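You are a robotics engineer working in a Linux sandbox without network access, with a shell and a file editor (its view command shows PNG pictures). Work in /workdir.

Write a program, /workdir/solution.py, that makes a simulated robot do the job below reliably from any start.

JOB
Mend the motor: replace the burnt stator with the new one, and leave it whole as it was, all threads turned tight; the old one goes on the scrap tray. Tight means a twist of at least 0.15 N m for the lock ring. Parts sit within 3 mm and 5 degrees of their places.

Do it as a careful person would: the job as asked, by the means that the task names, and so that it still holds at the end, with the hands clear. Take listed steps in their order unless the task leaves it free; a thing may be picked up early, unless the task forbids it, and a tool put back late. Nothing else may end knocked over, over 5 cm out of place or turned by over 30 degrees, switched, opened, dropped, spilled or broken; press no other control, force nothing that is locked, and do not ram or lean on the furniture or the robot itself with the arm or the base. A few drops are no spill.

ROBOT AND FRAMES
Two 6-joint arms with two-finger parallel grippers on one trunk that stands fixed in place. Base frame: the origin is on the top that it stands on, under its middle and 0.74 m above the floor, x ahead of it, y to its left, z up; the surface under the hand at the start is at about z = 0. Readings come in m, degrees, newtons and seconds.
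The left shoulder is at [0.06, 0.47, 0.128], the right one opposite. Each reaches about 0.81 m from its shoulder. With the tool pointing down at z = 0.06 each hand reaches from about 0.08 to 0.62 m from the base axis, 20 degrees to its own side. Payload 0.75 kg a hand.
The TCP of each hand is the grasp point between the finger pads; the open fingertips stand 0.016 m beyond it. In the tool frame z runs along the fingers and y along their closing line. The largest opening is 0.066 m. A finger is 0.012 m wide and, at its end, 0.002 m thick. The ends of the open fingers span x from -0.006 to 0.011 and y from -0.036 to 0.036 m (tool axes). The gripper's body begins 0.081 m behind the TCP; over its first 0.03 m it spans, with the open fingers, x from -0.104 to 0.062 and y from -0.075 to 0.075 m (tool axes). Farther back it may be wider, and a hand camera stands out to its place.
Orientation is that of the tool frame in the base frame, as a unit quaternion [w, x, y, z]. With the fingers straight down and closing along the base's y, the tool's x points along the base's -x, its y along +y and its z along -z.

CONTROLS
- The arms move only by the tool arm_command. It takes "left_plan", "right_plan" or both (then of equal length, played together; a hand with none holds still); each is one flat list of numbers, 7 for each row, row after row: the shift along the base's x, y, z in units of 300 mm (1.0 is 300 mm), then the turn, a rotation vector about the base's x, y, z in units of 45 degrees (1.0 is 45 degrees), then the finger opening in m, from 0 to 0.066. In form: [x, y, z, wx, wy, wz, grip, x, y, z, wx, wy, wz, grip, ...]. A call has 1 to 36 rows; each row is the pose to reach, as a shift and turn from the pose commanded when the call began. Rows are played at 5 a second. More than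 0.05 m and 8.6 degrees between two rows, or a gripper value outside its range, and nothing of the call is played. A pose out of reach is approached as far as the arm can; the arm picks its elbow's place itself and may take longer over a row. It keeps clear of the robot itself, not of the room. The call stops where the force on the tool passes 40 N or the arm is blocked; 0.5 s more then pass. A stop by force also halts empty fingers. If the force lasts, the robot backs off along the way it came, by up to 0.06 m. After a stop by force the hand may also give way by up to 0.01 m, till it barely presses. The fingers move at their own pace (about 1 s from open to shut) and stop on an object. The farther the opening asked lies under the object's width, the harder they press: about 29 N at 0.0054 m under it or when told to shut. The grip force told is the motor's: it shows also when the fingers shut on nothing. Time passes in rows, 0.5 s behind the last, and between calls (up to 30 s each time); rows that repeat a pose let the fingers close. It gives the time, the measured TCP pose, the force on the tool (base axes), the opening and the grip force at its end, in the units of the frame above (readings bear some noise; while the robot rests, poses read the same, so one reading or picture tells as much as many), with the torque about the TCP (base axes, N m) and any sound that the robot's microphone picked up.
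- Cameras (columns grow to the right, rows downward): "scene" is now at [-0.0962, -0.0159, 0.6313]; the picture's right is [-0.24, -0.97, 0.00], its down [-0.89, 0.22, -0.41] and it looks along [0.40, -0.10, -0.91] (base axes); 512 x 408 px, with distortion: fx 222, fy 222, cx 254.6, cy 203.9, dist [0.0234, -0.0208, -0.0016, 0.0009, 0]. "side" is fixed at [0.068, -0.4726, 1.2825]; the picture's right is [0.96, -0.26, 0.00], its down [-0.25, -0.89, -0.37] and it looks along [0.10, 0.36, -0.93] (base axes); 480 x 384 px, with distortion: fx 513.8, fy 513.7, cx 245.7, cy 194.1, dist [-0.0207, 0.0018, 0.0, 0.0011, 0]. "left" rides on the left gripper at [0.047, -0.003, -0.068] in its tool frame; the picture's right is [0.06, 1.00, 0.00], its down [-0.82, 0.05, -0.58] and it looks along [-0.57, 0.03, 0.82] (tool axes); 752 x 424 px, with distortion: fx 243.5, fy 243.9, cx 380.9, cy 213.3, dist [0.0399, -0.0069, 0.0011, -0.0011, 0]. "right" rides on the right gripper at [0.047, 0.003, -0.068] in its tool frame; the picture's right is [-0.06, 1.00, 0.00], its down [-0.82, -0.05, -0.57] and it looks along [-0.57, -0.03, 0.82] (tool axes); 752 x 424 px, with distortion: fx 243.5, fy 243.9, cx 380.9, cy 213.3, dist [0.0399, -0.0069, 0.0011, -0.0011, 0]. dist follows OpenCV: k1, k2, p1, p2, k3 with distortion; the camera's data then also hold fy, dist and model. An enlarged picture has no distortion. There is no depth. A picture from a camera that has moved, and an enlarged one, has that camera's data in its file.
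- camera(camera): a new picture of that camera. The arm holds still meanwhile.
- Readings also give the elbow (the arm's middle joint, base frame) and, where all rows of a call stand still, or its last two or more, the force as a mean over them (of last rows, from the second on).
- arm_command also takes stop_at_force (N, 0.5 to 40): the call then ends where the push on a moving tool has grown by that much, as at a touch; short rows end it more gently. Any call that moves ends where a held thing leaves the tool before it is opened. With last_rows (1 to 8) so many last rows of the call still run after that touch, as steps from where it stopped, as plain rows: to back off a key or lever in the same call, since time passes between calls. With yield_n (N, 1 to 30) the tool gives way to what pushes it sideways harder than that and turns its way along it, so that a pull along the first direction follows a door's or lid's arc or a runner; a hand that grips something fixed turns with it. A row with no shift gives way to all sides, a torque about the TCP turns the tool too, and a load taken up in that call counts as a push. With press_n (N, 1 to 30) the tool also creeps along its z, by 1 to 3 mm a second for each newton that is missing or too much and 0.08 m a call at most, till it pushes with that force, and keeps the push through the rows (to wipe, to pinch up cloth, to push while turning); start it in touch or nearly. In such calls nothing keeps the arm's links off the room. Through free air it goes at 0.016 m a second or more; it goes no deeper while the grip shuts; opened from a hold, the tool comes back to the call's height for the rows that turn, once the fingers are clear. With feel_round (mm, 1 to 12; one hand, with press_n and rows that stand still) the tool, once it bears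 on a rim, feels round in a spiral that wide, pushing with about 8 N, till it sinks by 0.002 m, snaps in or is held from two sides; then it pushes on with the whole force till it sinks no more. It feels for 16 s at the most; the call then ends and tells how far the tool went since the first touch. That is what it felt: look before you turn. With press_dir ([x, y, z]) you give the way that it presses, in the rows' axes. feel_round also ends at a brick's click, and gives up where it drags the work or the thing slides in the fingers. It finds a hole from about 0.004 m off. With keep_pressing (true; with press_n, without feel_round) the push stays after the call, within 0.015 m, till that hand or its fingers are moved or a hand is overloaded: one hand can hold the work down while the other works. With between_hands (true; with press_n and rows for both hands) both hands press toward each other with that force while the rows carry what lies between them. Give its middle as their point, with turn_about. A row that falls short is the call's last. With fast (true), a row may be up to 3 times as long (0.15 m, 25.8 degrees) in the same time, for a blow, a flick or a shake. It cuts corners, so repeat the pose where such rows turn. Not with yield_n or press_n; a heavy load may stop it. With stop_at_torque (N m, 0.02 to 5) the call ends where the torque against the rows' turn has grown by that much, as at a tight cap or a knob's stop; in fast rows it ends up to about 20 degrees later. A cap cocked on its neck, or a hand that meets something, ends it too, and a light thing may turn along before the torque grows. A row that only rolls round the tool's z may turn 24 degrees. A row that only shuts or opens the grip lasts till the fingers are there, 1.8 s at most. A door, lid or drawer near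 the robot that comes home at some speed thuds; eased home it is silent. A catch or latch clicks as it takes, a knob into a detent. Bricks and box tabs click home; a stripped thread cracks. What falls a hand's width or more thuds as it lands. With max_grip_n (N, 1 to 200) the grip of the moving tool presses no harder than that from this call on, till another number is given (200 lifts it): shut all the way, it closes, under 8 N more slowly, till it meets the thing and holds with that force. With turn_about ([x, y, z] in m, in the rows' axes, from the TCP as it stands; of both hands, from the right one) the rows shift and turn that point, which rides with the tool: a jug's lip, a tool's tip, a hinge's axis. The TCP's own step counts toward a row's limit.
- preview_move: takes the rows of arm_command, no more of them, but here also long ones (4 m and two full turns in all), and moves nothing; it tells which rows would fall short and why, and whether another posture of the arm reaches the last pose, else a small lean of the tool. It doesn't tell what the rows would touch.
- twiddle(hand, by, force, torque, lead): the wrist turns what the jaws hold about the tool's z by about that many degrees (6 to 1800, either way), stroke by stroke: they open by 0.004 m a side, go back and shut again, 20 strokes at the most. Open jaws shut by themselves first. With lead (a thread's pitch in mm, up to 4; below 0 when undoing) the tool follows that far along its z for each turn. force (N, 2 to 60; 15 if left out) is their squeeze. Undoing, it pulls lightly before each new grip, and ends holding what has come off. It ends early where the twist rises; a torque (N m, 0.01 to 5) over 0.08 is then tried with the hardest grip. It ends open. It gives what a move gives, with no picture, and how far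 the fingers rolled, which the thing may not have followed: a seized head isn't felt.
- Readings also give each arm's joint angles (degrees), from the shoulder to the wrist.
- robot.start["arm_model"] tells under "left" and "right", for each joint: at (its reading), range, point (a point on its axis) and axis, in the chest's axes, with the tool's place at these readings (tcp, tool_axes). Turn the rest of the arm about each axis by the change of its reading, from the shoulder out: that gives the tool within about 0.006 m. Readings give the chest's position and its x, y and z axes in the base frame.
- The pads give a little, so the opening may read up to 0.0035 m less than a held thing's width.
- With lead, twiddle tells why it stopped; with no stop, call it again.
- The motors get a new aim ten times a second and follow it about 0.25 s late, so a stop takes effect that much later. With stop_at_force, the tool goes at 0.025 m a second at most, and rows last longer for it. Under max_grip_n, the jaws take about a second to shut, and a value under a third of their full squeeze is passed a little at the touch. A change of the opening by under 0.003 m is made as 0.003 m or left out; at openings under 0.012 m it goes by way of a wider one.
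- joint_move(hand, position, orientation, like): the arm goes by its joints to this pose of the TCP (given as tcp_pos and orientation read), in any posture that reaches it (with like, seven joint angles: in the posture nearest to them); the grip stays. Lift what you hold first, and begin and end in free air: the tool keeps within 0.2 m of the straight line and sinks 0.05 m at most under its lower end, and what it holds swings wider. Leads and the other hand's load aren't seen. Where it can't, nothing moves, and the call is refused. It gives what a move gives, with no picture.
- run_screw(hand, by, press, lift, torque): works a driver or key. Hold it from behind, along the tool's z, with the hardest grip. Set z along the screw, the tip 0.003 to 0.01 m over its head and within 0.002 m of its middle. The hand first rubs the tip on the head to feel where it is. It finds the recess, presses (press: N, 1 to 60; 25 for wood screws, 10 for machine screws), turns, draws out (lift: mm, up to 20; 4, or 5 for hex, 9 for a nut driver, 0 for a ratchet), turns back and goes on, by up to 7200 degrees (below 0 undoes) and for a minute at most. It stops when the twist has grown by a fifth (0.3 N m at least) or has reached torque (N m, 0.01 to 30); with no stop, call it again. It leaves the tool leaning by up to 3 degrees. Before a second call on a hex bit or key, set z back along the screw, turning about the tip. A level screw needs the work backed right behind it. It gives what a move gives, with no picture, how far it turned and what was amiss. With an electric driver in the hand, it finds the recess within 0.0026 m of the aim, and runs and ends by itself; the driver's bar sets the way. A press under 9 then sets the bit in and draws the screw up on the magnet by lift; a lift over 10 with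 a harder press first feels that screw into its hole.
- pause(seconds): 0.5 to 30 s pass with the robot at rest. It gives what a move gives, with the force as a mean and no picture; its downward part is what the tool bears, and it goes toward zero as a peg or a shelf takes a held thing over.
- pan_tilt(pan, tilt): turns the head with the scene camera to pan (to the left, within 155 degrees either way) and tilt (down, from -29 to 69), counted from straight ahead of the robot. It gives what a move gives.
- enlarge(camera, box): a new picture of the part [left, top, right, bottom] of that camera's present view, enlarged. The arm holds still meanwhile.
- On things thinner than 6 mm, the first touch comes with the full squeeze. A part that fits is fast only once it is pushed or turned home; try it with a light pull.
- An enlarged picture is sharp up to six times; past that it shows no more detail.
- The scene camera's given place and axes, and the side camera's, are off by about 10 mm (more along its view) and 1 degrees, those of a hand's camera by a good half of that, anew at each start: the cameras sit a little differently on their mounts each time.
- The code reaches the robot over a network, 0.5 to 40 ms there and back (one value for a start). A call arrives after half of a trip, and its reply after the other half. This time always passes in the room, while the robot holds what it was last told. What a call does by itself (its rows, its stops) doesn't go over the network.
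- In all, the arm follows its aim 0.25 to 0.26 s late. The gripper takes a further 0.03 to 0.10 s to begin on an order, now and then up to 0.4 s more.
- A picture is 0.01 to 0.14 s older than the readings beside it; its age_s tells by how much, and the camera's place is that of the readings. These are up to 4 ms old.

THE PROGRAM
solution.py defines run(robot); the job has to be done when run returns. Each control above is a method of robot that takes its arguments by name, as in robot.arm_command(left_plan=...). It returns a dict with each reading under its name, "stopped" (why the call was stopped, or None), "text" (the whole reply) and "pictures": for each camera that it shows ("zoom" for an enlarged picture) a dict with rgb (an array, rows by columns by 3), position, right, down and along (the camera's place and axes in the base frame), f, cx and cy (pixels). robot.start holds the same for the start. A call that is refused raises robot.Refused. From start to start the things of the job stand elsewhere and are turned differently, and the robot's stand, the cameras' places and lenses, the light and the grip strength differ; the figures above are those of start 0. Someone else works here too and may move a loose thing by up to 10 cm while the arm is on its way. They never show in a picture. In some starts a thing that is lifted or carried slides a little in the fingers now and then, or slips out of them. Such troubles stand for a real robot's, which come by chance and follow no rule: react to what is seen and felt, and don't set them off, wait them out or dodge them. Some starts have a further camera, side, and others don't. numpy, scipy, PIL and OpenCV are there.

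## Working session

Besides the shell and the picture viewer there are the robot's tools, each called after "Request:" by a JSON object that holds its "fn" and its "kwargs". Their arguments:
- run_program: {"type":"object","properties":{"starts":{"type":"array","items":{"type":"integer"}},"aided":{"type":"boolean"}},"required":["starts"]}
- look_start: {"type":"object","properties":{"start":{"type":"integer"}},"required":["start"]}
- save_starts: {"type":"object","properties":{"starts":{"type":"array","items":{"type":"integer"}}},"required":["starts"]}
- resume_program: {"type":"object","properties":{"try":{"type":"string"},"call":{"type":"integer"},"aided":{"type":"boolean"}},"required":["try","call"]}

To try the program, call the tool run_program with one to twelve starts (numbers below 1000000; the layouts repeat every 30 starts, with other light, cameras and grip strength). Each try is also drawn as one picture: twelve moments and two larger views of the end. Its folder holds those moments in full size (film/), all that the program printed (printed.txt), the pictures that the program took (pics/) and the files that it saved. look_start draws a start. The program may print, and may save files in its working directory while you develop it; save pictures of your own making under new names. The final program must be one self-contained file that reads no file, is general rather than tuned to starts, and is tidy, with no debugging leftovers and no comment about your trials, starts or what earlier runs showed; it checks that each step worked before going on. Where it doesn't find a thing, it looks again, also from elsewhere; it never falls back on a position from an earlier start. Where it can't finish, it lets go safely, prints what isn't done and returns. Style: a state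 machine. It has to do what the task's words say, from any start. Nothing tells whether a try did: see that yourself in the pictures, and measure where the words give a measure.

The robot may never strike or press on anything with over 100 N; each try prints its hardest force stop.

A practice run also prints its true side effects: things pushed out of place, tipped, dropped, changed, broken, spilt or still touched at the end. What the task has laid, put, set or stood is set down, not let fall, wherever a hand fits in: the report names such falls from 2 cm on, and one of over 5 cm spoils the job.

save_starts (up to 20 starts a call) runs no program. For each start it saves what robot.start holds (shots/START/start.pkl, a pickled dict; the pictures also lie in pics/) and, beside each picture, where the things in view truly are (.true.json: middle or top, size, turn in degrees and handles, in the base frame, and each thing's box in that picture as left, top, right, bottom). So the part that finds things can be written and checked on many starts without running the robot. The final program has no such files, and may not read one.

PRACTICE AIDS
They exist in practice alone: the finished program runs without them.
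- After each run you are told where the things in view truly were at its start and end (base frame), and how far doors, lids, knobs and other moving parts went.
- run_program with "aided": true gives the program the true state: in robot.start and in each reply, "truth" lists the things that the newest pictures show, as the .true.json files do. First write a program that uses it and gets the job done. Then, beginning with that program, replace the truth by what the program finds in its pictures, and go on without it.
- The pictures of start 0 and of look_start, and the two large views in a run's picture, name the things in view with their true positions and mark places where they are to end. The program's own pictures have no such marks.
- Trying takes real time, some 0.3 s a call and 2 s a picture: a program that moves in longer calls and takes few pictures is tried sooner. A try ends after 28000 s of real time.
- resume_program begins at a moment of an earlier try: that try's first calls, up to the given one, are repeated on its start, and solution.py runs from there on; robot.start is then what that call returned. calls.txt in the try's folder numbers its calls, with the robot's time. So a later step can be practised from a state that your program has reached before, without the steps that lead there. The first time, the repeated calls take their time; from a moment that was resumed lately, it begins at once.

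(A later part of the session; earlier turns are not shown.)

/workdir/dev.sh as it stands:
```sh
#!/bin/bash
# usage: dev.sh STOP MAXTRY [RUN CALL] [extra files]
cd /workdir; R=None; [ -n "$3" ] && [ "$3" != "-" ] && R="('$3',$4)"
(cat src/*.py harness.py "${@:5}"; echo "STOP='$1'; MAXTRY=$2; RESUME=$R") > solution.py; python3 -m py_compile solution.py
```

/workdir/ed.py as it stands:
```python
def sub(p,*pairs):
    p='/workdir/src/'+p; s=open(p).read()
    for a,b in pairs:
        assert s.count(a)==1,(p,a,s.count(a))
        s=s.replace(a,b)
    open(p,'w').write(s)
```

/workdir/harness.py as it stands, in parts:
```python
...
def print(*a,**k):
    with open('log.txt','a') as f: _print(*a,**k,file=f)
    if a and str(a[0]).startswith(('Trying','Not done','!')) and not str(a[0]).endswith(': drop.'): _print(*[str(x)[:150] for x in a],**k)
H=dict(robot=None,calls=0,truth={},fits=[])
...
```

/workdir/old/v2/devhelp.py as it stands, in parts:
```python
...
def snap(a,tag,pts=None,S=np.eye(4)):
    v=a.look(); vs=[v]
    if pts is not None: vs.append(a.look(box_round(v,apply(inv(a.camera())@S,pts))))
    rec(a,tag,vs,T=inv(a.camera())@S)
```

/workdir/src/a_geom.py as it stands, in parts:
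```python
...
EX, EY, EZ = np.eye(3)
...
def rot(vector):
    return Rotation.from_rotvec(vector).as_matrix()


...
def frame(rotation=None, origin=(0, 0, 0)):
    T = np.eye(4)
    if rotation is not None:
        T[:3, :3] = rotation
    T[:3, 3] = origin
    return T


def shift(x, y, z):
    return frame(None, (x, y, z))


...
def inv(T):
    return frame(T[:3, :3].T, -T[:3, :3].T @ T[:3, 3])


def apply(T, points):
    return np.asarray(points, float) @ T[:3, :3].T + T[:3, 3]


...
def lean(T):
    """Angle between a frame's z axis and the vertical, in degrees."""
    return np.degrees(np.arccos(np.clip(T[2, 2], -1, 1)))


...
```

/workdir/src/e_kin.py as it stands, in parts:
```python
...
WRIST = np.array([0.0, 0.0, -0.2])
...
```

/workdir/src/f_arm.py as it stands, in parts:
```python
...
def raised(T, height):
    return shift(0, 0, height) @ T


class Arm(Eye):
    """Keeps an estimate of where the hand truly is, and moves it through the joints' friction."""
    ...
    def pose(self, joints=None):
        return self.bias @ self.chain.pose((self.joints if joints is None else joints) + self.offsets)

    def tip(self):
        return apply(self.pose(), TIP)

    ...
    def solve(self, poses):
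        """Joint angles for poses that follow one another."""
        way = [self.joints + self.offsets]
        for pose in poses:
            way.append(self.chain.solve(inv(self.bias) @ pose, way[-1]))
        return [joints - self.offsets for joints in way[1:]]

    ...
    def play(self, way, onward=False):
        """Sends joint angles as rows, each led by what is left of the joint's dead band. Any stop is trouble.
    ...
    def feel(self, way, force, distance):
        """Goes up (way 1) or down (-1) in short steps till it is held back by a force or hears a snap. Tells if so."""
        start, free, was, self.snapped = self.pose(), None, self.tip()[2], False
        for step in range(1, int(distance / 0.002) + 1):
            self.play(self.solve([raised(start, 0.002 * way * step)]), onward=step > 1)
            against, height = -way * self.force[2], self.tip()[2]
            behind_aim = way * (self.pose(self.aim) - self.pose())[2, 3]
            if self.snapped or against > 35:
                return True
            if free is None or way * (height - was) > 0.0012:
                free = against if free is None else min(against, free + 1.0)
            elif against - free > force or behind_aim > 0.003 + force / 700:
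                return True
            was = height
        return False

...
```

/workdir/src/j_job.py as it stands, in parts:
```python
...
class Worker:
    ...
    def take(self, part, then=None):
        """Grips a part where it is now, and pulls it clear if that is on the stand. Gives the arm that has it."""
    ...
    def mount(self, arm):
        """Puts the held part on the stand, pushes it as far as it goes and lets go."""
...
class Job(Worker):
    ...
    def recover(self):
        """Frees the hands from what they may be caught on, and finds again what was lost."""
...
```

```bash
cd /workdir; cat > x_push.py <<'EOF'
def feel2(self, way, force, distance):
    start, free, was, self.snapped = self.pose(), None, self.tip()[2], False
    swing=np.zeros(3)
    for step in range(1, int(distance / 0.002) + 1):
        aim=raised(start, 0.002 * way * step); pivot=apply(aim,WRIST)
        self.play(self.solve([shift(*pivot)@frame(rot(swing))@shift(*-pivot)@aim]), onward=step > 1)
        against, height = -way * self.force[2], self.tip()[2]
        if H['give'] and against>8: swing=swing+0.005*np.cross(-EZ,self.force)
        behind_aim = way * (self.pose(self.aim) - self.pose())[2, 3]
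        H['tr'].append(f"{(height-.128)*1000:.1f}:{against:.0f}/{self.force[0]:.0f},{self.force[1]:.0f}/{lean(self.held.pose):.1f}")
        if self.snapped or against > 35:
            return True
        if free is None or way * (height - was) > 0.0012:
            free = against if free is None else min(against, free + 1.0)
        elif against - free > force or behind_aim > 0.003 + force / 700:
            return True
        was = height
    return False
Arm.feel=feel2
def custom(job):
    for k in range(14):
        H['give']=k%2; H['tr']=[]
        try:
            arm=job.take(job.room.guard,job.room.best_seat); job.mount(arm); r='ok'
        except Trouble as t:
            r=str(t)[-40:]; job.trouble=t; job.recover()
        print('!',k,'give' if k%2 else 'none',r,H['tr'][-1:]); print('   TR',' '.join(H['tr']))
EOF
./dev.sh END 1 055_start100 564 x_push.py
```

```text
(no output)
```

Request:
{"fn": "resume_program", "kwargs": {"try": "055_start100", "call": 564, "aided": true}}

```text
start 100: the program ran to its end; ended at 1391 s after 736 calls; force stops 1, the hardest at 43 N; side effects: none; picture: runs/058_start100/film.png
truly, at the start (base frame, m): thrust stand middle [0.26, 0.037, 0.043], turned -93.0 degrees; new stator middle [0.275, 0.28, 0.012], turned -125.0 degrees; lock ring middle [0.26, 0.037, 0.08], turned -93.0 degrees; propeller rotor middle [0.26, 0.037, 0.087], turned -93.0 degrees; wire guard middle [0.26, 0.037, 0.085], turned -93.0 degrees; burnt stator middle [0.26, 0.037, 0.069], turned -93.0 degrees; scrap tray top [0.287, -0.206, 0.004], turned -98.0 degrees; motor leaflet middle [0.516, -0.086, 0.133], turned -93.0 degrees; spares tray middle [0.275, 0.28, 0.007], turned -125.0 degrees; scrap tray middle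 [0.287, -0.206, 0.014], turned -98.0 degrees
truly, at the end (base frame, m): thrust stand middle [0.26, 0.037, 0.043], turned -93.0 degrees; new stator middle [0.26, 0.036, 0.069], turned -123.0 degrees; lock ring middle [0.26, 0.037, 0.08], turned 72.0 degrees; propeller rotor middle [0.26, 0.037, 0.087], turned -92.0 degrees; wire guard middle [0.26, 0.037, 0.085], turned -93.0 degrees; burnt stator middle [0.288, -0.203, 0.012], turned -106.0 degrees; scrap tray top [0.287, -0.206, 0.004], turned -98.0 degrees; motor leaflet middle [0.516, -0.086, 0.133], turned -93.0 degrees; scrap tray middle [0.287, -0.206, 0.014], turned -98.0 degrees; spares tray middle [0.275, 0.28, 0.007], turned -125.0 degrees
! 0 none ok ['12.7:17/-3,6/2.0']
! 1 give ok ['10.0:15/-3,7/0.9']
! 2 none ok ['13.6:18/-5,6/1.8']
! 3 give ok ['12.0:14/0,0/1.1']
! 4 none ok ['11.6:16/-3,6/1.7']
! 5 give ok ['13.5:16/-0,-1/2.4']
! 6 none ok ['11.3:17/-4,5/1.4']
! 7 give ok ['10.8:16/-1,1/1.6']
! 8 none ok ['11.7:18/-2,5/2.1']
! 9 give ok ['11.2:13/-0,2/1.5']
! 10 none ok ['14.1:18/-3,6/1.9']
! 11 give ok ['11.8:17/-1,4/1.6']
! 12 none e commanded pose is now the measured one ['10.0:34/-8,14/3.1']
! 13 give ok ['9.6:15/-2,1/1.1']
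```

```bash
cd /workdir; grep "   TR " runs/058_start100/log.txt | cut -c1-520
```

```text
   TR 18.0:1/0,-0/0.3 16.5:0/0,-1/0.3 14.1:1/1,-0/0.3 13.3:6/1,-1/0.5 13.2:9/0,-1/0.6 13.4:8/0,-1/0.8 13.1:11/1,0/1.3 13.1:13/-0,2/1.4 13.1:14/-1,2/1.6 13.1:15/-1,4/1.7 13.0:16/-3,5/1.9 12.7:17/-3,6/2.0
   TR 14.6:1/1,-2/0.1 12.9:0/-1,1/0.0 11.6:3/1,-2/0.1 11.2:7/0,-1/0.2 11.3:9/-0,-1/0.3 11.0:9/-0,0/0.6 10.8:11/-1,1/0.8 10.8:10/-1,3/1.0 10.9:14/1,-3/1.0 10.0:15/-3,7/0.9
   TR 18.0:1/0,-1/0.6 16.1:1/2,-0/0.6 15.1:2/-0,-1/0.6 14.6:6/0,-1/0.6 14.1:8/0,-1/0.6 13.8:9/-0,-0/0.6 13.7:11/-1,1/0.7 13.7:12/-2,1/1.2 13.6:14/-2,2/1.4 13.5:15/-3,4/1.5 13.5:16/-3,4/1.6 13.6:18/-5,6/1.8
   TR 17.0:1/0,-1/0.2 14.8:0/0,0/0.1 12.9:1/0,-0/0.2 12.9:3/-0,-0/0.1 12.8:9/-0,-2/0.4 12.6:10/-1,0/0.6 12.4:11/1,-0/1.1 12.5:11/-1,3/1.3 12.3:12/1,-1/1.5 12.4:13/-2,5/1.5 12.5:13/0,-0/1.3 12.5:14/-2,3/1.3 12.0:14/0,0/1.1
   TR 17.1:1/1,0/0.1 14.9:0/2,-2/0.0 13.6:-1/2,-1/0.0 12.4:2/1,-1/0.2 12.2:6/1,0/0.3 11.9:8/0,-0/0.5 11.9:11/-0,0/0.6 11.8:12/-0,1/1.0 11.7:12/-1,2/1.3 11.8:14/-2,3/1.5 11.7:15/-2,4/1.5 11.6:16/-3,6/1.7
   TR 17.0:1/1,-1/0.8 14.8:1/0,-1/0.9 14.3:3/0,-1/1.0 14.2:4/-1,0/1.1 14.2:9/-1,-0/1.3 13.9:12/1,-1/1.6 13.8:10/-2,1/1.6 13.7:12/-1,0/1.9 13.6:15/0,0/2.0 13.6:16/-1,2/2.1 13.5:16/-0,-1/2.4
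   TR 17.2:1/1,-1/0.4 14.3:1/-1,-1/0.5 12.8:1/0,-1/0.4 12.1:6/0,-2/0.3 11.8:9/0,-1/0.1 11.6:10/-1,-1/0.1 11.6:11/-1,-0/0.4 11.7:12/-1,-1/0.5 11.6:14/-2,1/0.6 11.6:16/-2,3/0.8 11.5:16/-2,3/1.3 11.3:17/-4,5/1.4
   TR 15.8:1/2,-2/0.5 14.6:2/0,-2/0.5 13.0:3/-0,-2/0.5 12.5:5/-0,-1/0.6 12.3:9/-1,-0/0.7 11.8:11/-1,-0/0.8 11.6:12/-1,0/1.1 11.5:12/-0,-0/1.5 11.5:12/-1,1/1.8 11.5:15/1,0/1.9 11.4:14/-2,4/1.8 10.8:16/-1,1/1.6
   TR 17.6:0/-0,-0/0.5 16.1:0/-0,-1/0.6 14.1:1/0,-0/0.5 13.0:6/1,-2/0.6 13.0:6/0,-2/0.7 13.0:10/3,-2/1.2 13.0:10/0,-0/1.4 12.8:11/1,-1/1.7 12.9:11/0,1/1.8 12.7:13/-1,2/1.9 12.6:16/-1,4/2.2 11.7:18/-2,5/2.1
   TR 15.6:1/0,-1/0.1 13.4:0/1,-1/0.1 13.0:4/1,-2/0.2 12.8:8/-1,-2/0.3 12.2:9/1,-1/0.8 12.4:11/-2,1/1.2 12.3:11/-1,2/1.3 12.1:12/2,-0/1.4 12.1:14/-1,2/1.4 11.9:14/-0,-1/1.5 11.9:15/-2,2/1.5 11.2:13/-0,2/1.5
   TR 19.7:0/1,-0/0.3 17.2:0/0,-1/0.3 16.0:1/0,-1/0.3 14.7:2/1,-1/0.4 14.6:6/0,-0/0.6 14.7:10/1,-2/0.9 14.3:10/1,-0/1.1 14.3:11/-1,-1/1.3 14.2:13/-1,1/1.5 14.2:13/-2,2/1.7 14.1:15/-1,2/1.9 14.2:16/-2,7/1.9 14.1:18/-3,6/1.9
   TR 18.9:1/1,-1/0.2 17.7:2/0,0/0.2 16.0:0/1,-0/0.2 14.4:2/1,-1/0.3 13.4:5/0,-1/0.3 13.3:6/2,-1/0.5 13.2:10/0,0/0.7 13.0:10/-0,-1/1.0 13.0:12/0,1/1.2 13.0:13/-0,0/1.4 12.9:14/0,1/1.7 12.6:13/-1,4/1.8 12.5:14/1,-1/1.8 11.8:17/-1,4/1.6
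   TR 17.9:1/0,-0/0.2 15.8:0/0,-0/0.3 13.7:2/0,-1/0.3 12.2:3/0,-1/0.2 12.1:8/-0,1/0.2 11.8:9/-0,-0/0.3 11.7:9/0,-0/0.4 11.7:12/-1,2/0.6 11.6:14/-1,3/0.8 11.7:14/-2,4/0.9 11.6:15/-2,3/1.3 11.6:16/-3,7/1.4 11.6:18/-3,5/1.7 11.1:19/-4,7/1.8 10.3:20/-4,8/2.0 10.2:24/-4,8/2.2 10.1:25/-4,8/2.2 10.1:27/-5,10/2.6 10.1:28/-5,9/2.8 10.0:30/-6,12/3.0 10.0:34/-8,14/3.1
   TR 15.2:0/0,-1/0.5 13.3:0/-0,-1/0.5 11.5:2/1,-0/0.5 11.2:3/-0,-1/0.6 10.6:6/-0,-1/0.6 10.4:10/0,-1/0.8 10.2:11/0,2/1.0 10.3:8/-2,4/1.2 10.2:10/-1,-0/1.0 10.0:14/0,-0/1.1 9.6:15/-2,1/1.1
```

```bash
cd /workdir; cat > t_e.py <<'EOF'
from ed import sub
sub('f_arm.py',
('''        """Goes up (way 1) or down (-1) in short steps till it is held back by a force or hears a snap. Tells if so."""
        start, free, was, self.snapped = self.pose(), None, self.tip()[2], False
        for step in range(1, int(distance / 0.002) + 1):
            self.play(self.solve([raised(start, 0.002 * way * step)]), onward=step > 1)
''','''        """Goes up (way 1) or down (-1) in short steps till it is held back by a force or hears a snap. Tells if so.

        In a firm push the wrist gives way to sideways forces, so that the push stays straight.
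        """
        start, free, was, self.snapped = self.pose(), None, self.tip()[2], False
        for step in range(1, int(distance / 0.002) + 1):
            self.play(self.solve([raised(start, 0.002 * way * step)]), onward=step > 1)
'''),
('''                return True
            was = height
''','''                return True
            elif against - free > 6:
                wrist = shift(*apply(start, WRIST))
                start = wrist @ frame(rot(0.003 * np.cross(self.force, EZ))) @ inv(wrist) @ start
            was = height
'''))
EOF
python3 t_e.py
cat > x_push.py <<'EOF'
def custom(job):
    for k in range(8):
        try:
            arm=job.take(job.room.guard,job.room.best_seat); job.mount(arm); r='ok'
        except Trouble as t:
            r=str(t)[-40:]; job.trouble=t; job.recover()
        print('!',k,r,H['trace'][-6:])
EOF
./dev.sh END 1 055_start100 564 x_push.py
```

```text
(no output)
```

Request:
{"fn": "resume_program", "kwargs": {"try": "055_start100", "call": 564, "aided": true}}

```text
start 100: the program ran to its end; ended at 1105 s after 435 calls; force stops 0; side effects: none; picture: runs/059_start100/film.png
truly, at the start (base frame, m): thrust stand middle [0.26, 0.037, 0.043], turned -93.0 degrees; new stator middle [0.275, 0.28, 0.012], turned -125.0 degrees; lock ring middle [0.26, 0.037, 0.08], turned -93.0 degrees; propeller rotor middle [0.26, 0.037, 0.087], turned -93.0 degrees; wire guard middle [0.26, 0.037, 0.085], turned -93.0 degrees; burnt stator middle [0.26, 0.037, 0.069], turned -93.0 degrees; scrap tray top [0.287, -0.206, 0.004], turned -98.0 degrees; motor leaflet middle [0.516, -0.086, 0.133], turned -93.0 degrees; spares tray middle [0.275, 0.28, 0.007], turned -125.0 degrees; scrap tray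 middle [0.287, -0.206, 0.014], turned -98.0 degrees
truly, at the end (base frame, m): thrust stand middle [0.26, 0.037, 0.043], turned -93.0 degrees; new stator middle [0.26, 0.036, 0.069], turned -123.0 degrees; lock ring middle [0.26, 0.037, 0.08], turned 72.0 degrees; propeller rotor middle [0.26, 0.037, 0.087], turned -92.0 degrees; wire guard middle [0.26, 0.037, 0.085], turned -93.0 degrees; burnt stator middle [0.288, -0.203, 0.012], turned -106.0 degrees; scrap tray top [0.287, -0.206, 0.004], turned -98.0 degrees; motor leaflet middle [0.516, -0.086, 0.133], turned -93.0 degrees; scrap tray middle [0.287, -0.206, 0.014], turned -98.0 degrees; spares tray middle [0.275, 0.28, 0.007], turned -125.0 degrees
! 0 ok ['12.5:11', '12.6:12', '12.5:12', '12.4:14', '12.3:14', '11.6:16']
! 1 ok ['12.8:12', '12.8:11', '12.7:11', '12.6:13', '12.4:16', '11.6:16']
! 2 ok ['12.4:10', '12.4:10', '12.3:14', '12.2:14', '12.3:16', '11.6:18']
! 3 ok ['12.7:12', '12.5:12', '12.4:14', '12.5:14', '12.4:16', '11.6:15']
! 4 ok ['12.8:12', '12.8:13', '12.8:14', '12.7:13', '12.6:16', '11.8:16']
! 5 ok ['12.7:10', '12.7:11', '12.7:13', '12.7:15', '12.5:16', '12.0:17']
! 6 ok ['12.9:12', '12.8:14', '12.8:11', '12.6:12', '12.4:15', '11.9:18']
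! 7 ok ['12.0:11', '12.1:12', '11.9:10', '11.8:14', '11.6:16', '11.2:17']
```

```bash
cd /workdir && cat build.sh && wc -l src/*.py && cat src/a_geom.py src/b_view.py
```

```text
#!/bin/bash
cd /workdir; cat src/*.py "$@" > solution.py; python3 -m py_compile solution.py
   77 src/a_geom.py
   91 src/b_view.py
  221 src/c_fit.py
   44 src/d_fingers.py
   46 src/e_kin.py
  259 src/f_arm.py
  370 src/g_things.py
  220 src/h_room.py
  171 src/i_sight.py
  509 src/j_job.py
 2008 total
import enum
import itertools
import typing

import cv2
import numpy as np
from scipy import ndimage
from scipy.spatial.transform import Rotation

MM = 0.001
EX, EY, EZ = np.eye(3)


# ---------------------------------------------------------------- geometry

def rot(vector):
    return Rotation.from_rotvec(vector).as_matrix()


def rotvec(matrix):
    return Rotation.from_matrix(matrix[:3, :3]).as_rotvec()


def frame(rotation=None, origin=(0, 0, 0)):
    T = np.eye(4)
    if rotation is not None:
        T[:3, :3] = rotation
    T[:3, 3] = origin
    return T


def shift(x, y, z):
    return frame(None, (x, y, z))


def turn(axis, degrees):
    return frame(rot(np.asarray(axis, float) * np.radians(degrees)))


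def inv(T):
    return frame(T[:3, :3].T, -T[:3, :3].T @ T[:3, 3])


def apply(T, points):
    return np.asarray(points, float) @ T[:3, :3].T + T[:3, 3]


def difference(a, b):
    """Shift and turn, in the base frame's axes, that take pose b to pose a."""
    return np.concatenate([a[:3, 3] - b[:3, 3], rotvec(a[:3, :3] @ b[:3, :3].T)])


def unit(v):
    return v / (np.linalg.norm(v, axis=-1, keepdims=True) + 1e-12)


def heading(v):
    return np.degrees(np.arctan2(v[1], v[0]))


def toward(degrees):
    return np.array([np.cos(np.radians(degrees)), np.sin(np.radians(degrees)), 0.0])


def wrap(degrees, period=360.0):
    return (degrees + period / 2) % period - period / 2


def lean(T):
    """Angle between a frame's z axis and the vertical, in degrees."""
    return np.degrees(np.arccos(np.clip(T[2, 2], -1, 1)))


def best(choices):
    """Of tuples that begin with a cost, the cheapest."""
    return min(choices, key=lambda choice: choice[0])


# ---------------------------------------------------------------- pictures

class View:
    """A picture with its lens, its camera's nominal place, and colour maps."""

    def __init__(self, picture):
        self.rgb = np.asarray(picture["rgb"], np.float32)[..., :3]
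        self.height, self.width = self.rgb.shape[:2]
        self.focal = np.array([picture["f"], picture.get("fy", picture["f"])], float)
        self.centre = np.array([picture["cx"], picture["cy"]], float)
        self.dist = np.array(picture.get("dist", np.zeros(5)), float)
        axes = np.array([picture["right"], picture["down"], picture["along"]], float).T
        u, _, vt = np.linalg.svd(axes)
        self.pose = frame(u @ vt, picture["position"])
        self.maps = {}

    def project(self, points):
        """Pixels of points given in the camera's frame."""
        points = np.asarray(points, float)
        depth = np.maximum(points[..., 2], 1e-3)
        x, y = np.clip(points[..., 0] / depth, -2.2, 2.2), np.clip(points[..., 1] / depth, -2.2, 2.2)
        k1, k2, p1, p2, k3 = self.dist
        r2 = x * x + y * y
        s2 = np.minimum(r2, 3.5)
        gain = 1 + s2 * (k1 + s2 * (k2 + s2 * k3))
        xd = x * gain + 2 * p1 * x * y + p2 * (r2 + 2 * x * x)
        yd = y * gain + p1 * (r2 + 2 * y * y) + 2 * p2 * x * y
        return np.stack([xd, yd], -1) * self.focal + self.centre

    def rays(self, pixels):
        """Directions, in the camera's frame and of depth 1, through pixels."""
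        pixels = np.asarray(pixels, float)
        ray = np.concatenate([(pixels - self.centre) / self.focal, np.ones(pixels.shape[:-1] + (1,))], -1)
        for _ in range(6):
            ray[..., :2] += (pixels - self.project(ray)) / self.focal
        return ray

    def inside(self, pixels, margin=2.0):
        return ((pixels[..., 0] > margin) & (pixels[..., 0] < self.width - 1 - margin)
                & (pixels[..., 1] > margin) & (pixels[..., 1] < self.height - 1 - margin))

    def map(self, name):
        """How strongly each pixel has a colour, roughly independent of brightness."""
        if name not in self.maps:
            r, g, b = np.moveaxis(cv2.GaussianBlur(self.rgb, (0, 0), 0.7), -1, 0)
            level = (r + g + b) / 3 + 25
            self.maps[name] = {
                "any": lambda: 2 * np.sqrt(np.stack([r, g, b], -1) / 255 + 0.02),
                "yellow": lambda: (np.minimum(r, 1.3 * g) - b) / level,
                "blue": lambda: (b - r) / level - 0.5 * np.sqrt(level / 255),
                "teal": lambda: (np.minimum(g, 1.25 * b) - r) / level,
                "green": lambda: (g - r) / level,
                "orange": lambda: np.clip(np.minimum(r - g, 1.5 * (g - b)) / level, 0, 0.5),
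                "copper": lambda: np.sqrt(r / 60),
                "coil": lambda: (np.minimum(np.maximum(r, g), 1.5 * g) - b) / level,
                "red": lambda: (r - 1.5 * g) / level,
                "dark": lambda: -np.sqrt(np.maximum(np.maximum(r, g), b) / 255) * 1.5,
            }[name]().astype(np.float32)
        return self.maps[name]

    def sample(self, image, pixels):
        flat = np.asarray(pixels, np.float32).reshape(-1, 2)
        rows = np.resize(flat, (len(flat) // 1024 + 1, 1024, 2))
        out = cv2.remap(image, rows, None, cv2.INTER_LINEAR, borderMode=cv2.BORDER_REPLICATE)
        return out.reshape(-1, *image.shape[2:])[:len(flat)].reshape(pixels.shape[:-1] + image.shape[2:])


class Stencil:
    """Directions in which a camera's view is blocked. Called with points of its frame, it tells which lie there."""

    SCALE, SIZE = 400, 1600

    def __init__(self):
        self.canvas = np.zeros((self.SIZE, self.SIZE), np.uint8)

    def spots(self, points):
        return np.round(points[..., :2] / np.maximum(points[..., 2:], 1e-3) * self.SCALE + self.SIZE / 2).astype(np.int32)

    def fill(self, corners):
        cv2.fillPoly(self.canvas, [self.spots(corners)], 1)

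    def stroke(self, points, radius):
            if min(a[2], b[2]) > 0.01:
                width = int(2 * self.SCALE * radius / min(a[2], b[2])) + 4
                cv2.line(self.canvas, self.spots(a).tolist(), self.spots(b).tolist(), 1, width)

    def __call__(self, points):
        index = np.clip(self.spots(points), 0, self.SIZE - 1)
        return self.canvas[index[..., 1], index[..., 0]] > 0
```

```bash
cd /workdir && cat src/c_fit.py src/d_fingers.py src/e_kin.py
```

```text
# ---------------------------------------------------------------- fitting a model's edges to pictures

class Edges:
    """Points on a model's edges: place, direction, the way to the inside, and the inside's colour.

    The colour "any" takes an edge of any colours; "wire" is the middle line of a wire of some radius.
    """

    def __init__(self, points=(), along=(), inward=(), colour=""):
        self.points = np.asarray(points, float).reshape(-1, 3)
        self.along = np.broadcast_to(np.asarray(along, float).reshape(-1, 3), self.points.shape)
        self.inward = np.broadcast_to(np.asarray(inward, float).reshape(-1, 3), self.points.shape)
        self.colour = np.full(len(self.points), colour, "U10")
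        self.radius = np.zeros(len(self.points))

    def __len__(self):
        return len(self.points)

    def __add__(self, other):
        both = Edges()
        both.__dict__ = {k: np.concatenate([v, other.__dict__[k]]) for k, v in self.__dict__.items()}
        return both

    def __getitem__(self, keep):
        part = Edges()
        part.__dict__ = {k: v[keep] for k, v in self.__dict__.items()}
        return part

    def seen(self, view, T):
        """Pixels of the points and the picture's normals there, which point to the inside."""
        at = view.project(apply(T, self.points))
        tangent = unit(view.project(apply(T, self.points + 1e-4 * self.along)) - at)
        normal = tangent[:, ::-1] * (1, -1)
        side = ((view.project(apply(T, self.points + 1e-4 * self.inward)) - at) * normal).sum(1)
        return at, normal * np.where(side < 0, -1, 1)[:, None]


def line(a, b, inward, colour, count):
    a, b = np.asarray(a, float), np.asarray(b, float)
    return Edges(a + (np.arange(count)[:, None] + 0.5) / count * (b - a), unit(b - a), inward, colour)


def circle(radius, z, colour, count=36, middle=(0, 0)):
    angle = (np.arange(count) + 0.5) * 2 * np.pi / count
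    out = np.stack([np.cos(angle), np.sin(angle), 0 * angle], 1)
    return Edges(radius * out + (middle[0], middle[1], z), np.cross(EZ, out), -out, colour)


def wire(edges, radius):
    edges.radius[:] = radius
    return edges


def outline(eye, radius, low, high, colour, count, middle=(0, 0), bevel=0.0):
    """The silhouette of an upright cylinder as seen from the eye."""
    foot = np.array([middle[0], middle[1], 0.0])
    off = (eye - foot) * (1, 1, 0)
    edges = Edges()
    for z, sign in ((high, 1), (low, -1)):
        rim = circle(radius - bevel, z - sign * bevel, colour, count, middle)
        sight = unit(eye - rim.points)
        normal = unit(np.cross(rim.along, sight))
        normal *= np.sign((normal * (sign * EZ - rim.inward)).sum(1))[:, None]
        faces_eye = (-rim.inward * sight).sum(1) > 0
        rim.points = rim.points + bevel * normal
        edges += rim[faces_eye != ((eye[2] - z) * sign > 0)]
    if np.linalg.norm(off) > 1.05 * radius:
        half = np.degrees(np.arccos(radius / np.linalg.norm(off)))
        for sign in (1, -1):
            out = toward(heading(off) + sign * half)
            steps = max(2, int(count * (high - low) / (8 * radius)))
            edges += line(foot + radius * out + (low + bevel) * EZ, foot + radius * out + (high - bevel) * EZ,
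                          -out, colour, steps)
    return edges


def behind(eye, points, solids):
    """Which points are hidden from the eye. Solids: (x, y, radius, low, high) or (lowest corner, highest corner)."""
    hidden = np.zeros(len(points), bool)
    way = eye - points
    way[np.abs(way) < 1e-9] = 1e-9
    start = 0.0012 / np.linalg.norm(way, axis=1)
    for solid in solids:
        if len(solid) == 2:
            ends = (np.asarray(solid, float)[:, None] - points) / way
            enter, leave = ends.min(0).max(1), ends.max(0).min(1)
        else:
            x, y, radius, low, high = solid
            ends = (np.array([[low], [high]]) - points[:, 2]) / way[:, 2]
            off = points[:, :2] - (x, y)
            a, b = (way[:, :2] ** 2).sum(1), (off * way[:, :2]).sum(1)
            root = np.sqrt(np.maximum(b * b - a * ((off ** 2).sum(1) - radius ** 2), 0))
            enter, leave = np.maximum(ends.min(0), (-b - root) / a), np.minimum(ends.max(0), (root - b) / a)
        hidden |= np.minimum(leave, 1) > np.maximum(enter, start) + 1e-6
    return hidden


def profile(view, image, at, normal, offsets):
    """The picture along each point's normal, smoothed a little along the edge."""
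    spots, side = at[:, None] + offsets[..., None] * normal[:, None], normal[:, None, ::-1] * (1, -1)
    return sum(view.sample(image, spots + k * side) for k in (-1.5, 0, 1.5)) / 3


def edge_response(view, colour, at, normal, offsets):
    """How much the picture, at offsets along each point's normal, looks like an edge with that colour inside."""
    image = view.map(colour.lstrip("-"))
    change = profile(view, image, at, normal, offsets + 1) - profile(view, image, at, normal, offsets - 1)
    return np.linalg.norm(change, axis=2) if colour == "any" else -change if colour[0] == "-" else change


def find_edges(view, edges, T, reach):
    """For each point: the pixel where the nearest clear edge was found, the normal, and how clear it is."""
    at, normal = edges.seen(view, T)
    offsets = np.arange(-np.ceil(reach), np.ceil(reach) + 0.1, 0.5)
    response, wires = np.zeros((len(edges), len(offsets))), edges.colour == "wire"
    for colour in np.unique(edges.colour[~wires]):
        these = edges.colour == colour
        response[these] = edge_response(view, colour, at[these], normal[these], offsets)
    if wires.any():
        half = np.maximum(edges.radius * view.focal[0] / apply(T, edges.points)[:, 2], 1.3)[wires, None]
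        sides = [edge_response(view, "any", at[wires], normal[wires], offsets + k * half) for k in (-1, 1)]
        response[wires] = np.sqrt(sides[0] * sides[1])
    peak = (response[:, 1:-1] >= response[:, :-2]) & (response[:, 1:-1] > response[:, 2:])
    merit = np.sqrt(np.maximum(response[:, 1:-1], 0)) * peak * np.exp(-0.5 * (offsets[1:-1] / reach) ** 2)
    best = merit.argmax(1) + 1
    clear = np.clip((response[np.arange(len(edges)), best] - 0.03) / 0.07, 0, 1) * (merit.max(1) > 0)
    at = at + offsets[best, None] * normal
    return at + (edge_middle(view, at, normal) * ~wires)[:, None] * normal, normal, clear


def edge_middle(view, at, normal):
    """How far along the normal the raw colour is half way from one side's to the other's."""
    steps = np.arange(-3, 3.1, 0.5)
    colours = profile(view, view.rgb, at, normal, steps)
    change = colours[:, -3:].mean(1) - colours[:, :3].mean(1)
    slope = np.maximum(((colours[:, 2:] - colours[:, :-2]) * change[:, None]).sum(2), 0) ** 2 + 1e-6
    return (slope * steps[1:-1]).sum(1) / slope.sum(1)


def nudge(T, step):
    return T @ frame(rot(step[3:]), step[:3])


def in_sight(view, edges, T, covered):
    points = apply(T, edges.points)
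    pixels = view.project(points)
    keep = view.inside(pixels, 4) & (points[:, 2] > 0.02)
    return edges[keep & ~covered(points) if covered else keep]


class Fit:
    """A model's pose in the camera's frame, how much of its edges is in sight, and which of those agree."""

    def __init__(self, pose, shown, agree):
        self.pose, self.shown, self.agree = pose, shown, agree

    def share(self):
        return float(self.agree.mean()) if len(self.agree) >= 6 else 0.0


def refine(views, model, guess, slack, reaches, covered=None, prior=None):
    """Moves a model (a function of the eye's place) from a guess onto its edges in views from one camera place.

    slack: how far the prior pose may be off along and about the model's axes (m, degrees).
    reaches: how far to search in each round, as an angle in thousandths of a radian.
    """
    prior, T = guess if prior is None else prior, guess
    stiffness = 1 / np.concatenate([slack[:3], np.radians(slack[3:])]) ** 2
    shown, agree = 0.0, []
    for reach in reaches:
        edges, found = model(inv(T)[:3, 3]), []
        for view in views:
            part = in_sight(view, edges, T, covered)
            if len(part):
                pixels = float(np.clip(reach * 0.001 * view.focal[0], 2.5, 60))
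                found.append((view, part, pixels) + find_edges(view, part, T, pixels))
        if not found:
            break

        def misses(pose):
            return np.concatenate([((view.project(apply(pose, part.points)) - at) * normal).sum(1)
                                   for view, part, _, at, normal, _ in found])

        clear = np.concatenate([item[5] for item in found])
        limit = np.concatenate([np.full(len(item[1]), item[2]) for item in found])
        trust = np.concatenate([np.where((item[1].colour == "any") & (reach > 7), 0.05, 1) for item in found])
        for narrowing in (1.0, 0.7, 0.5, 0.35):
            miss = misses(T)
            J = np.stack([(misses(nudge(T, 1e-5 * e)) - miss) / 1e-5 for e in np.eye(6)], 1)
            weight = trust * clear / (1 + (miss / np.maximum(0.5 * limit * narrowing, 0.7)) ** 2) ** 2
            away = inv(prior) @ T
            normal_matrix = J.T @ (J * weight[:, None]) + np.diag(stiffness)
            pull = J.T @ (weight * miss) + stiffness * np.concatenate([away[:3, 3], rotvec(away)])
            T = nudge(T, -np.linalg.solve(normal_matrix, pull))
        shown = max(len(item[1]) for item in found) / len(edges)
        agree = (clear > 0.3) & (np.abs(misses(T)) < 1.5)
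    return Fit(T, shown, agree)


def best_shift(view, model, T, span, covered=None):
    """Slides a model across the picture by up to span (an angle in radians); gives the best pose and its score."""
    edges = in_sight(view, model(inv(T)[:3, 3]), T, covered)
    if len(edges) < 8:
        return T, 0.0
    at, normal = edges.seen(view, T)
    size = span * view.focal[0]
    shrink = max(1.0, size / 30)
    grid = np.stack(np.meshgrid(*[np.arange(-size, size + 1, shrink)] * 2), -1).reshape(-1, 2)
    score = np.zeros(len(grid))
    for colour in np.unique(edges.colour):
        if colour in ("any", "wire"):
            continue
        these = edges.colour == colour
        image = cv2.GaussianBlur(view.map(colour.lstrip("-")), (0, 0), shrink) * (-1 if colour[0] == "-" else 1)
        spots, across = at[these] + grid[:, None], 2 * shrink * normal[these]
        score += np.clip(view.sample(image, spots + across) - view.sample(image, spots - across), -0.1, 0.3).sum(1)
    middle = apply(T, edges.points).mean(0)
    target = view.rays(view.project(middle) + grid[score.argmax()]) * middle[2]
    return shift(*(target - middle)) @ T, float(score.max() / len(edges))


# ---------------------------------------------------------------- the fingers (tool frame)

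TIP = np.array([0.0025, 0.0, 0.016])
FINGER_BACK = np.array([0.171, 0.403, -0.899])
FINGER_FAR = np.array([-0.337, 0.093, -0.937])


def finger_corners(opening, side):
    flip = np.array([1, side, 1])
    inner = TIP + (0.005, side * opening / 2, 0)
    return inner + (0, side * 0.0016, 0), inner, inner - 0.01 * EX, FINGER_BACK * flip, FINGER_FAR * flip


def finger_edges(opening):
    edges = Edges()
    for side in (-1, 1):
        outer, inner, far, back, down = finger_corners(opening, side)
        edges += line(outer + 0.001 * back, outer + 0.016 * back, -side * EY, "dark", 14)
        edges += line(inner, far, side * EY, "dark", 14)
        edges += line(far + 0.001 * down, far + 0.03 * down, side * EY, "dark", 14)
    return edges


def finger_cover(tool_in_camera, opening):
    stencil = Stencil()
    for side in (-1, 1):
        outer, inner, far, back, down = finger_corners(opening - 0.0008, side)
        outer, inner, bulge = outer + 0.0005 * EZ, inner + 0.0005 * EZ, outer + 0.036 * back + 0.002 * EX
        stencil.fill(apply(tool_in_camera, [inner, outer, bulge, bulge + side * 0.2 * EY,
                                            far + 0.08 * down + side * 0.3 * EY, far + 0.08 * down, far]))
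    return stencil


def find_fingers(views, guess, opening):
    """The tool's frame in its camera's frame."""
    def model(eye):
        return finger_edges(opening)

    tries = [best_shift(views[0], model, shift(0, 0, depth * MM) @ guess, 0.2) for depth in range(-21, 22, 7)]
    fits = [refine(views, model, pose, [0.02] * 3 + [0.4] * 3, [25, 12, 6, 4], prior=guess)
            for pose, _ in sorted(tries, key=lambda t: -t[1])[:3]]
    return max(fits, key=Fit.share)


# ---------------------------------------------------------------- an arm's kinematics

WRIST = np.array([0.0, 0.0, -0.2])


class Chain:
    """The six turning joints of an arm, in the base frame; angles in radians."""

    JOINTS = [0, 1, 3, 4, 5, 6]

    def __init__(self, model, chest):
        def rows(key):
            return np.array(model[key], float)[self.JOINTS]

        self.home, self.range = np.radians(rows("at")), np.radians(rows("range"))
        self.points, self.axes = apply(chest, rows("point")), unit(rows("axis")) @ chest[:3, :3].T
        u, _, vt = np.linalg.svd(np.array(model["tool_axes"], float).T)
        self.tool = chest @ frame(u @ vt, model["tcp"])
        self.shoulder = self.points[1]
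        self.length = np.linalg.norm(np.diff(self.points[[1, 2, 4]], axis=0), axis=1).sum()

    def forward(self, joints):
        """The tool's pose, and its shift and turn for a unit turn of each joint."""
        T, points, axes = np.eye(4), np.zeros((6, 3)), np.zeros((6, 3))
        for i, R in enumerate(rot(self.axes * (joints - self.home)[:, None])):
            points[i], axes[i] = apply(T, self.points[i]), T[:3, :3] @ self.axes[i]
            T = T @ frame(R, self.points[i] - R @ self.points[i])
        T = T @ self.tool
        return T, np.vstack([np.cross(axes, T[:3, 3] - points).T, axes.T])

    def pose(self, joints):
        return self.forward(joints)[0]

    def solve(self, target, joints):
        """Joint angles near the given ones that reach a pose, or come nearest to it."""
        joints, scale, tried = np.array(joints, float), np.array([1, 1, 1, 0.2, 0.2, 0.2]), []
        for _ in range(60):
            T, J = self.forward(joints)
            miss, J = difference(target, T) * scale, J * scale[:, None]
            tried.append((np.linalg.norm(miss), joints))
            if np.linalg.norm(miss) < 1e-6:
                break
            step = np.linalg.solve(J.T @ J + (1e-6 + 0.02 * np.linalg.norm(miss) ** 1.5) * np.eye(6), J.T @ miss)
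            joints = np.clip(joints + step / max(1, np.abs(step).max() / 0.4), *self.range.T)
        return best(tried)[1]
```

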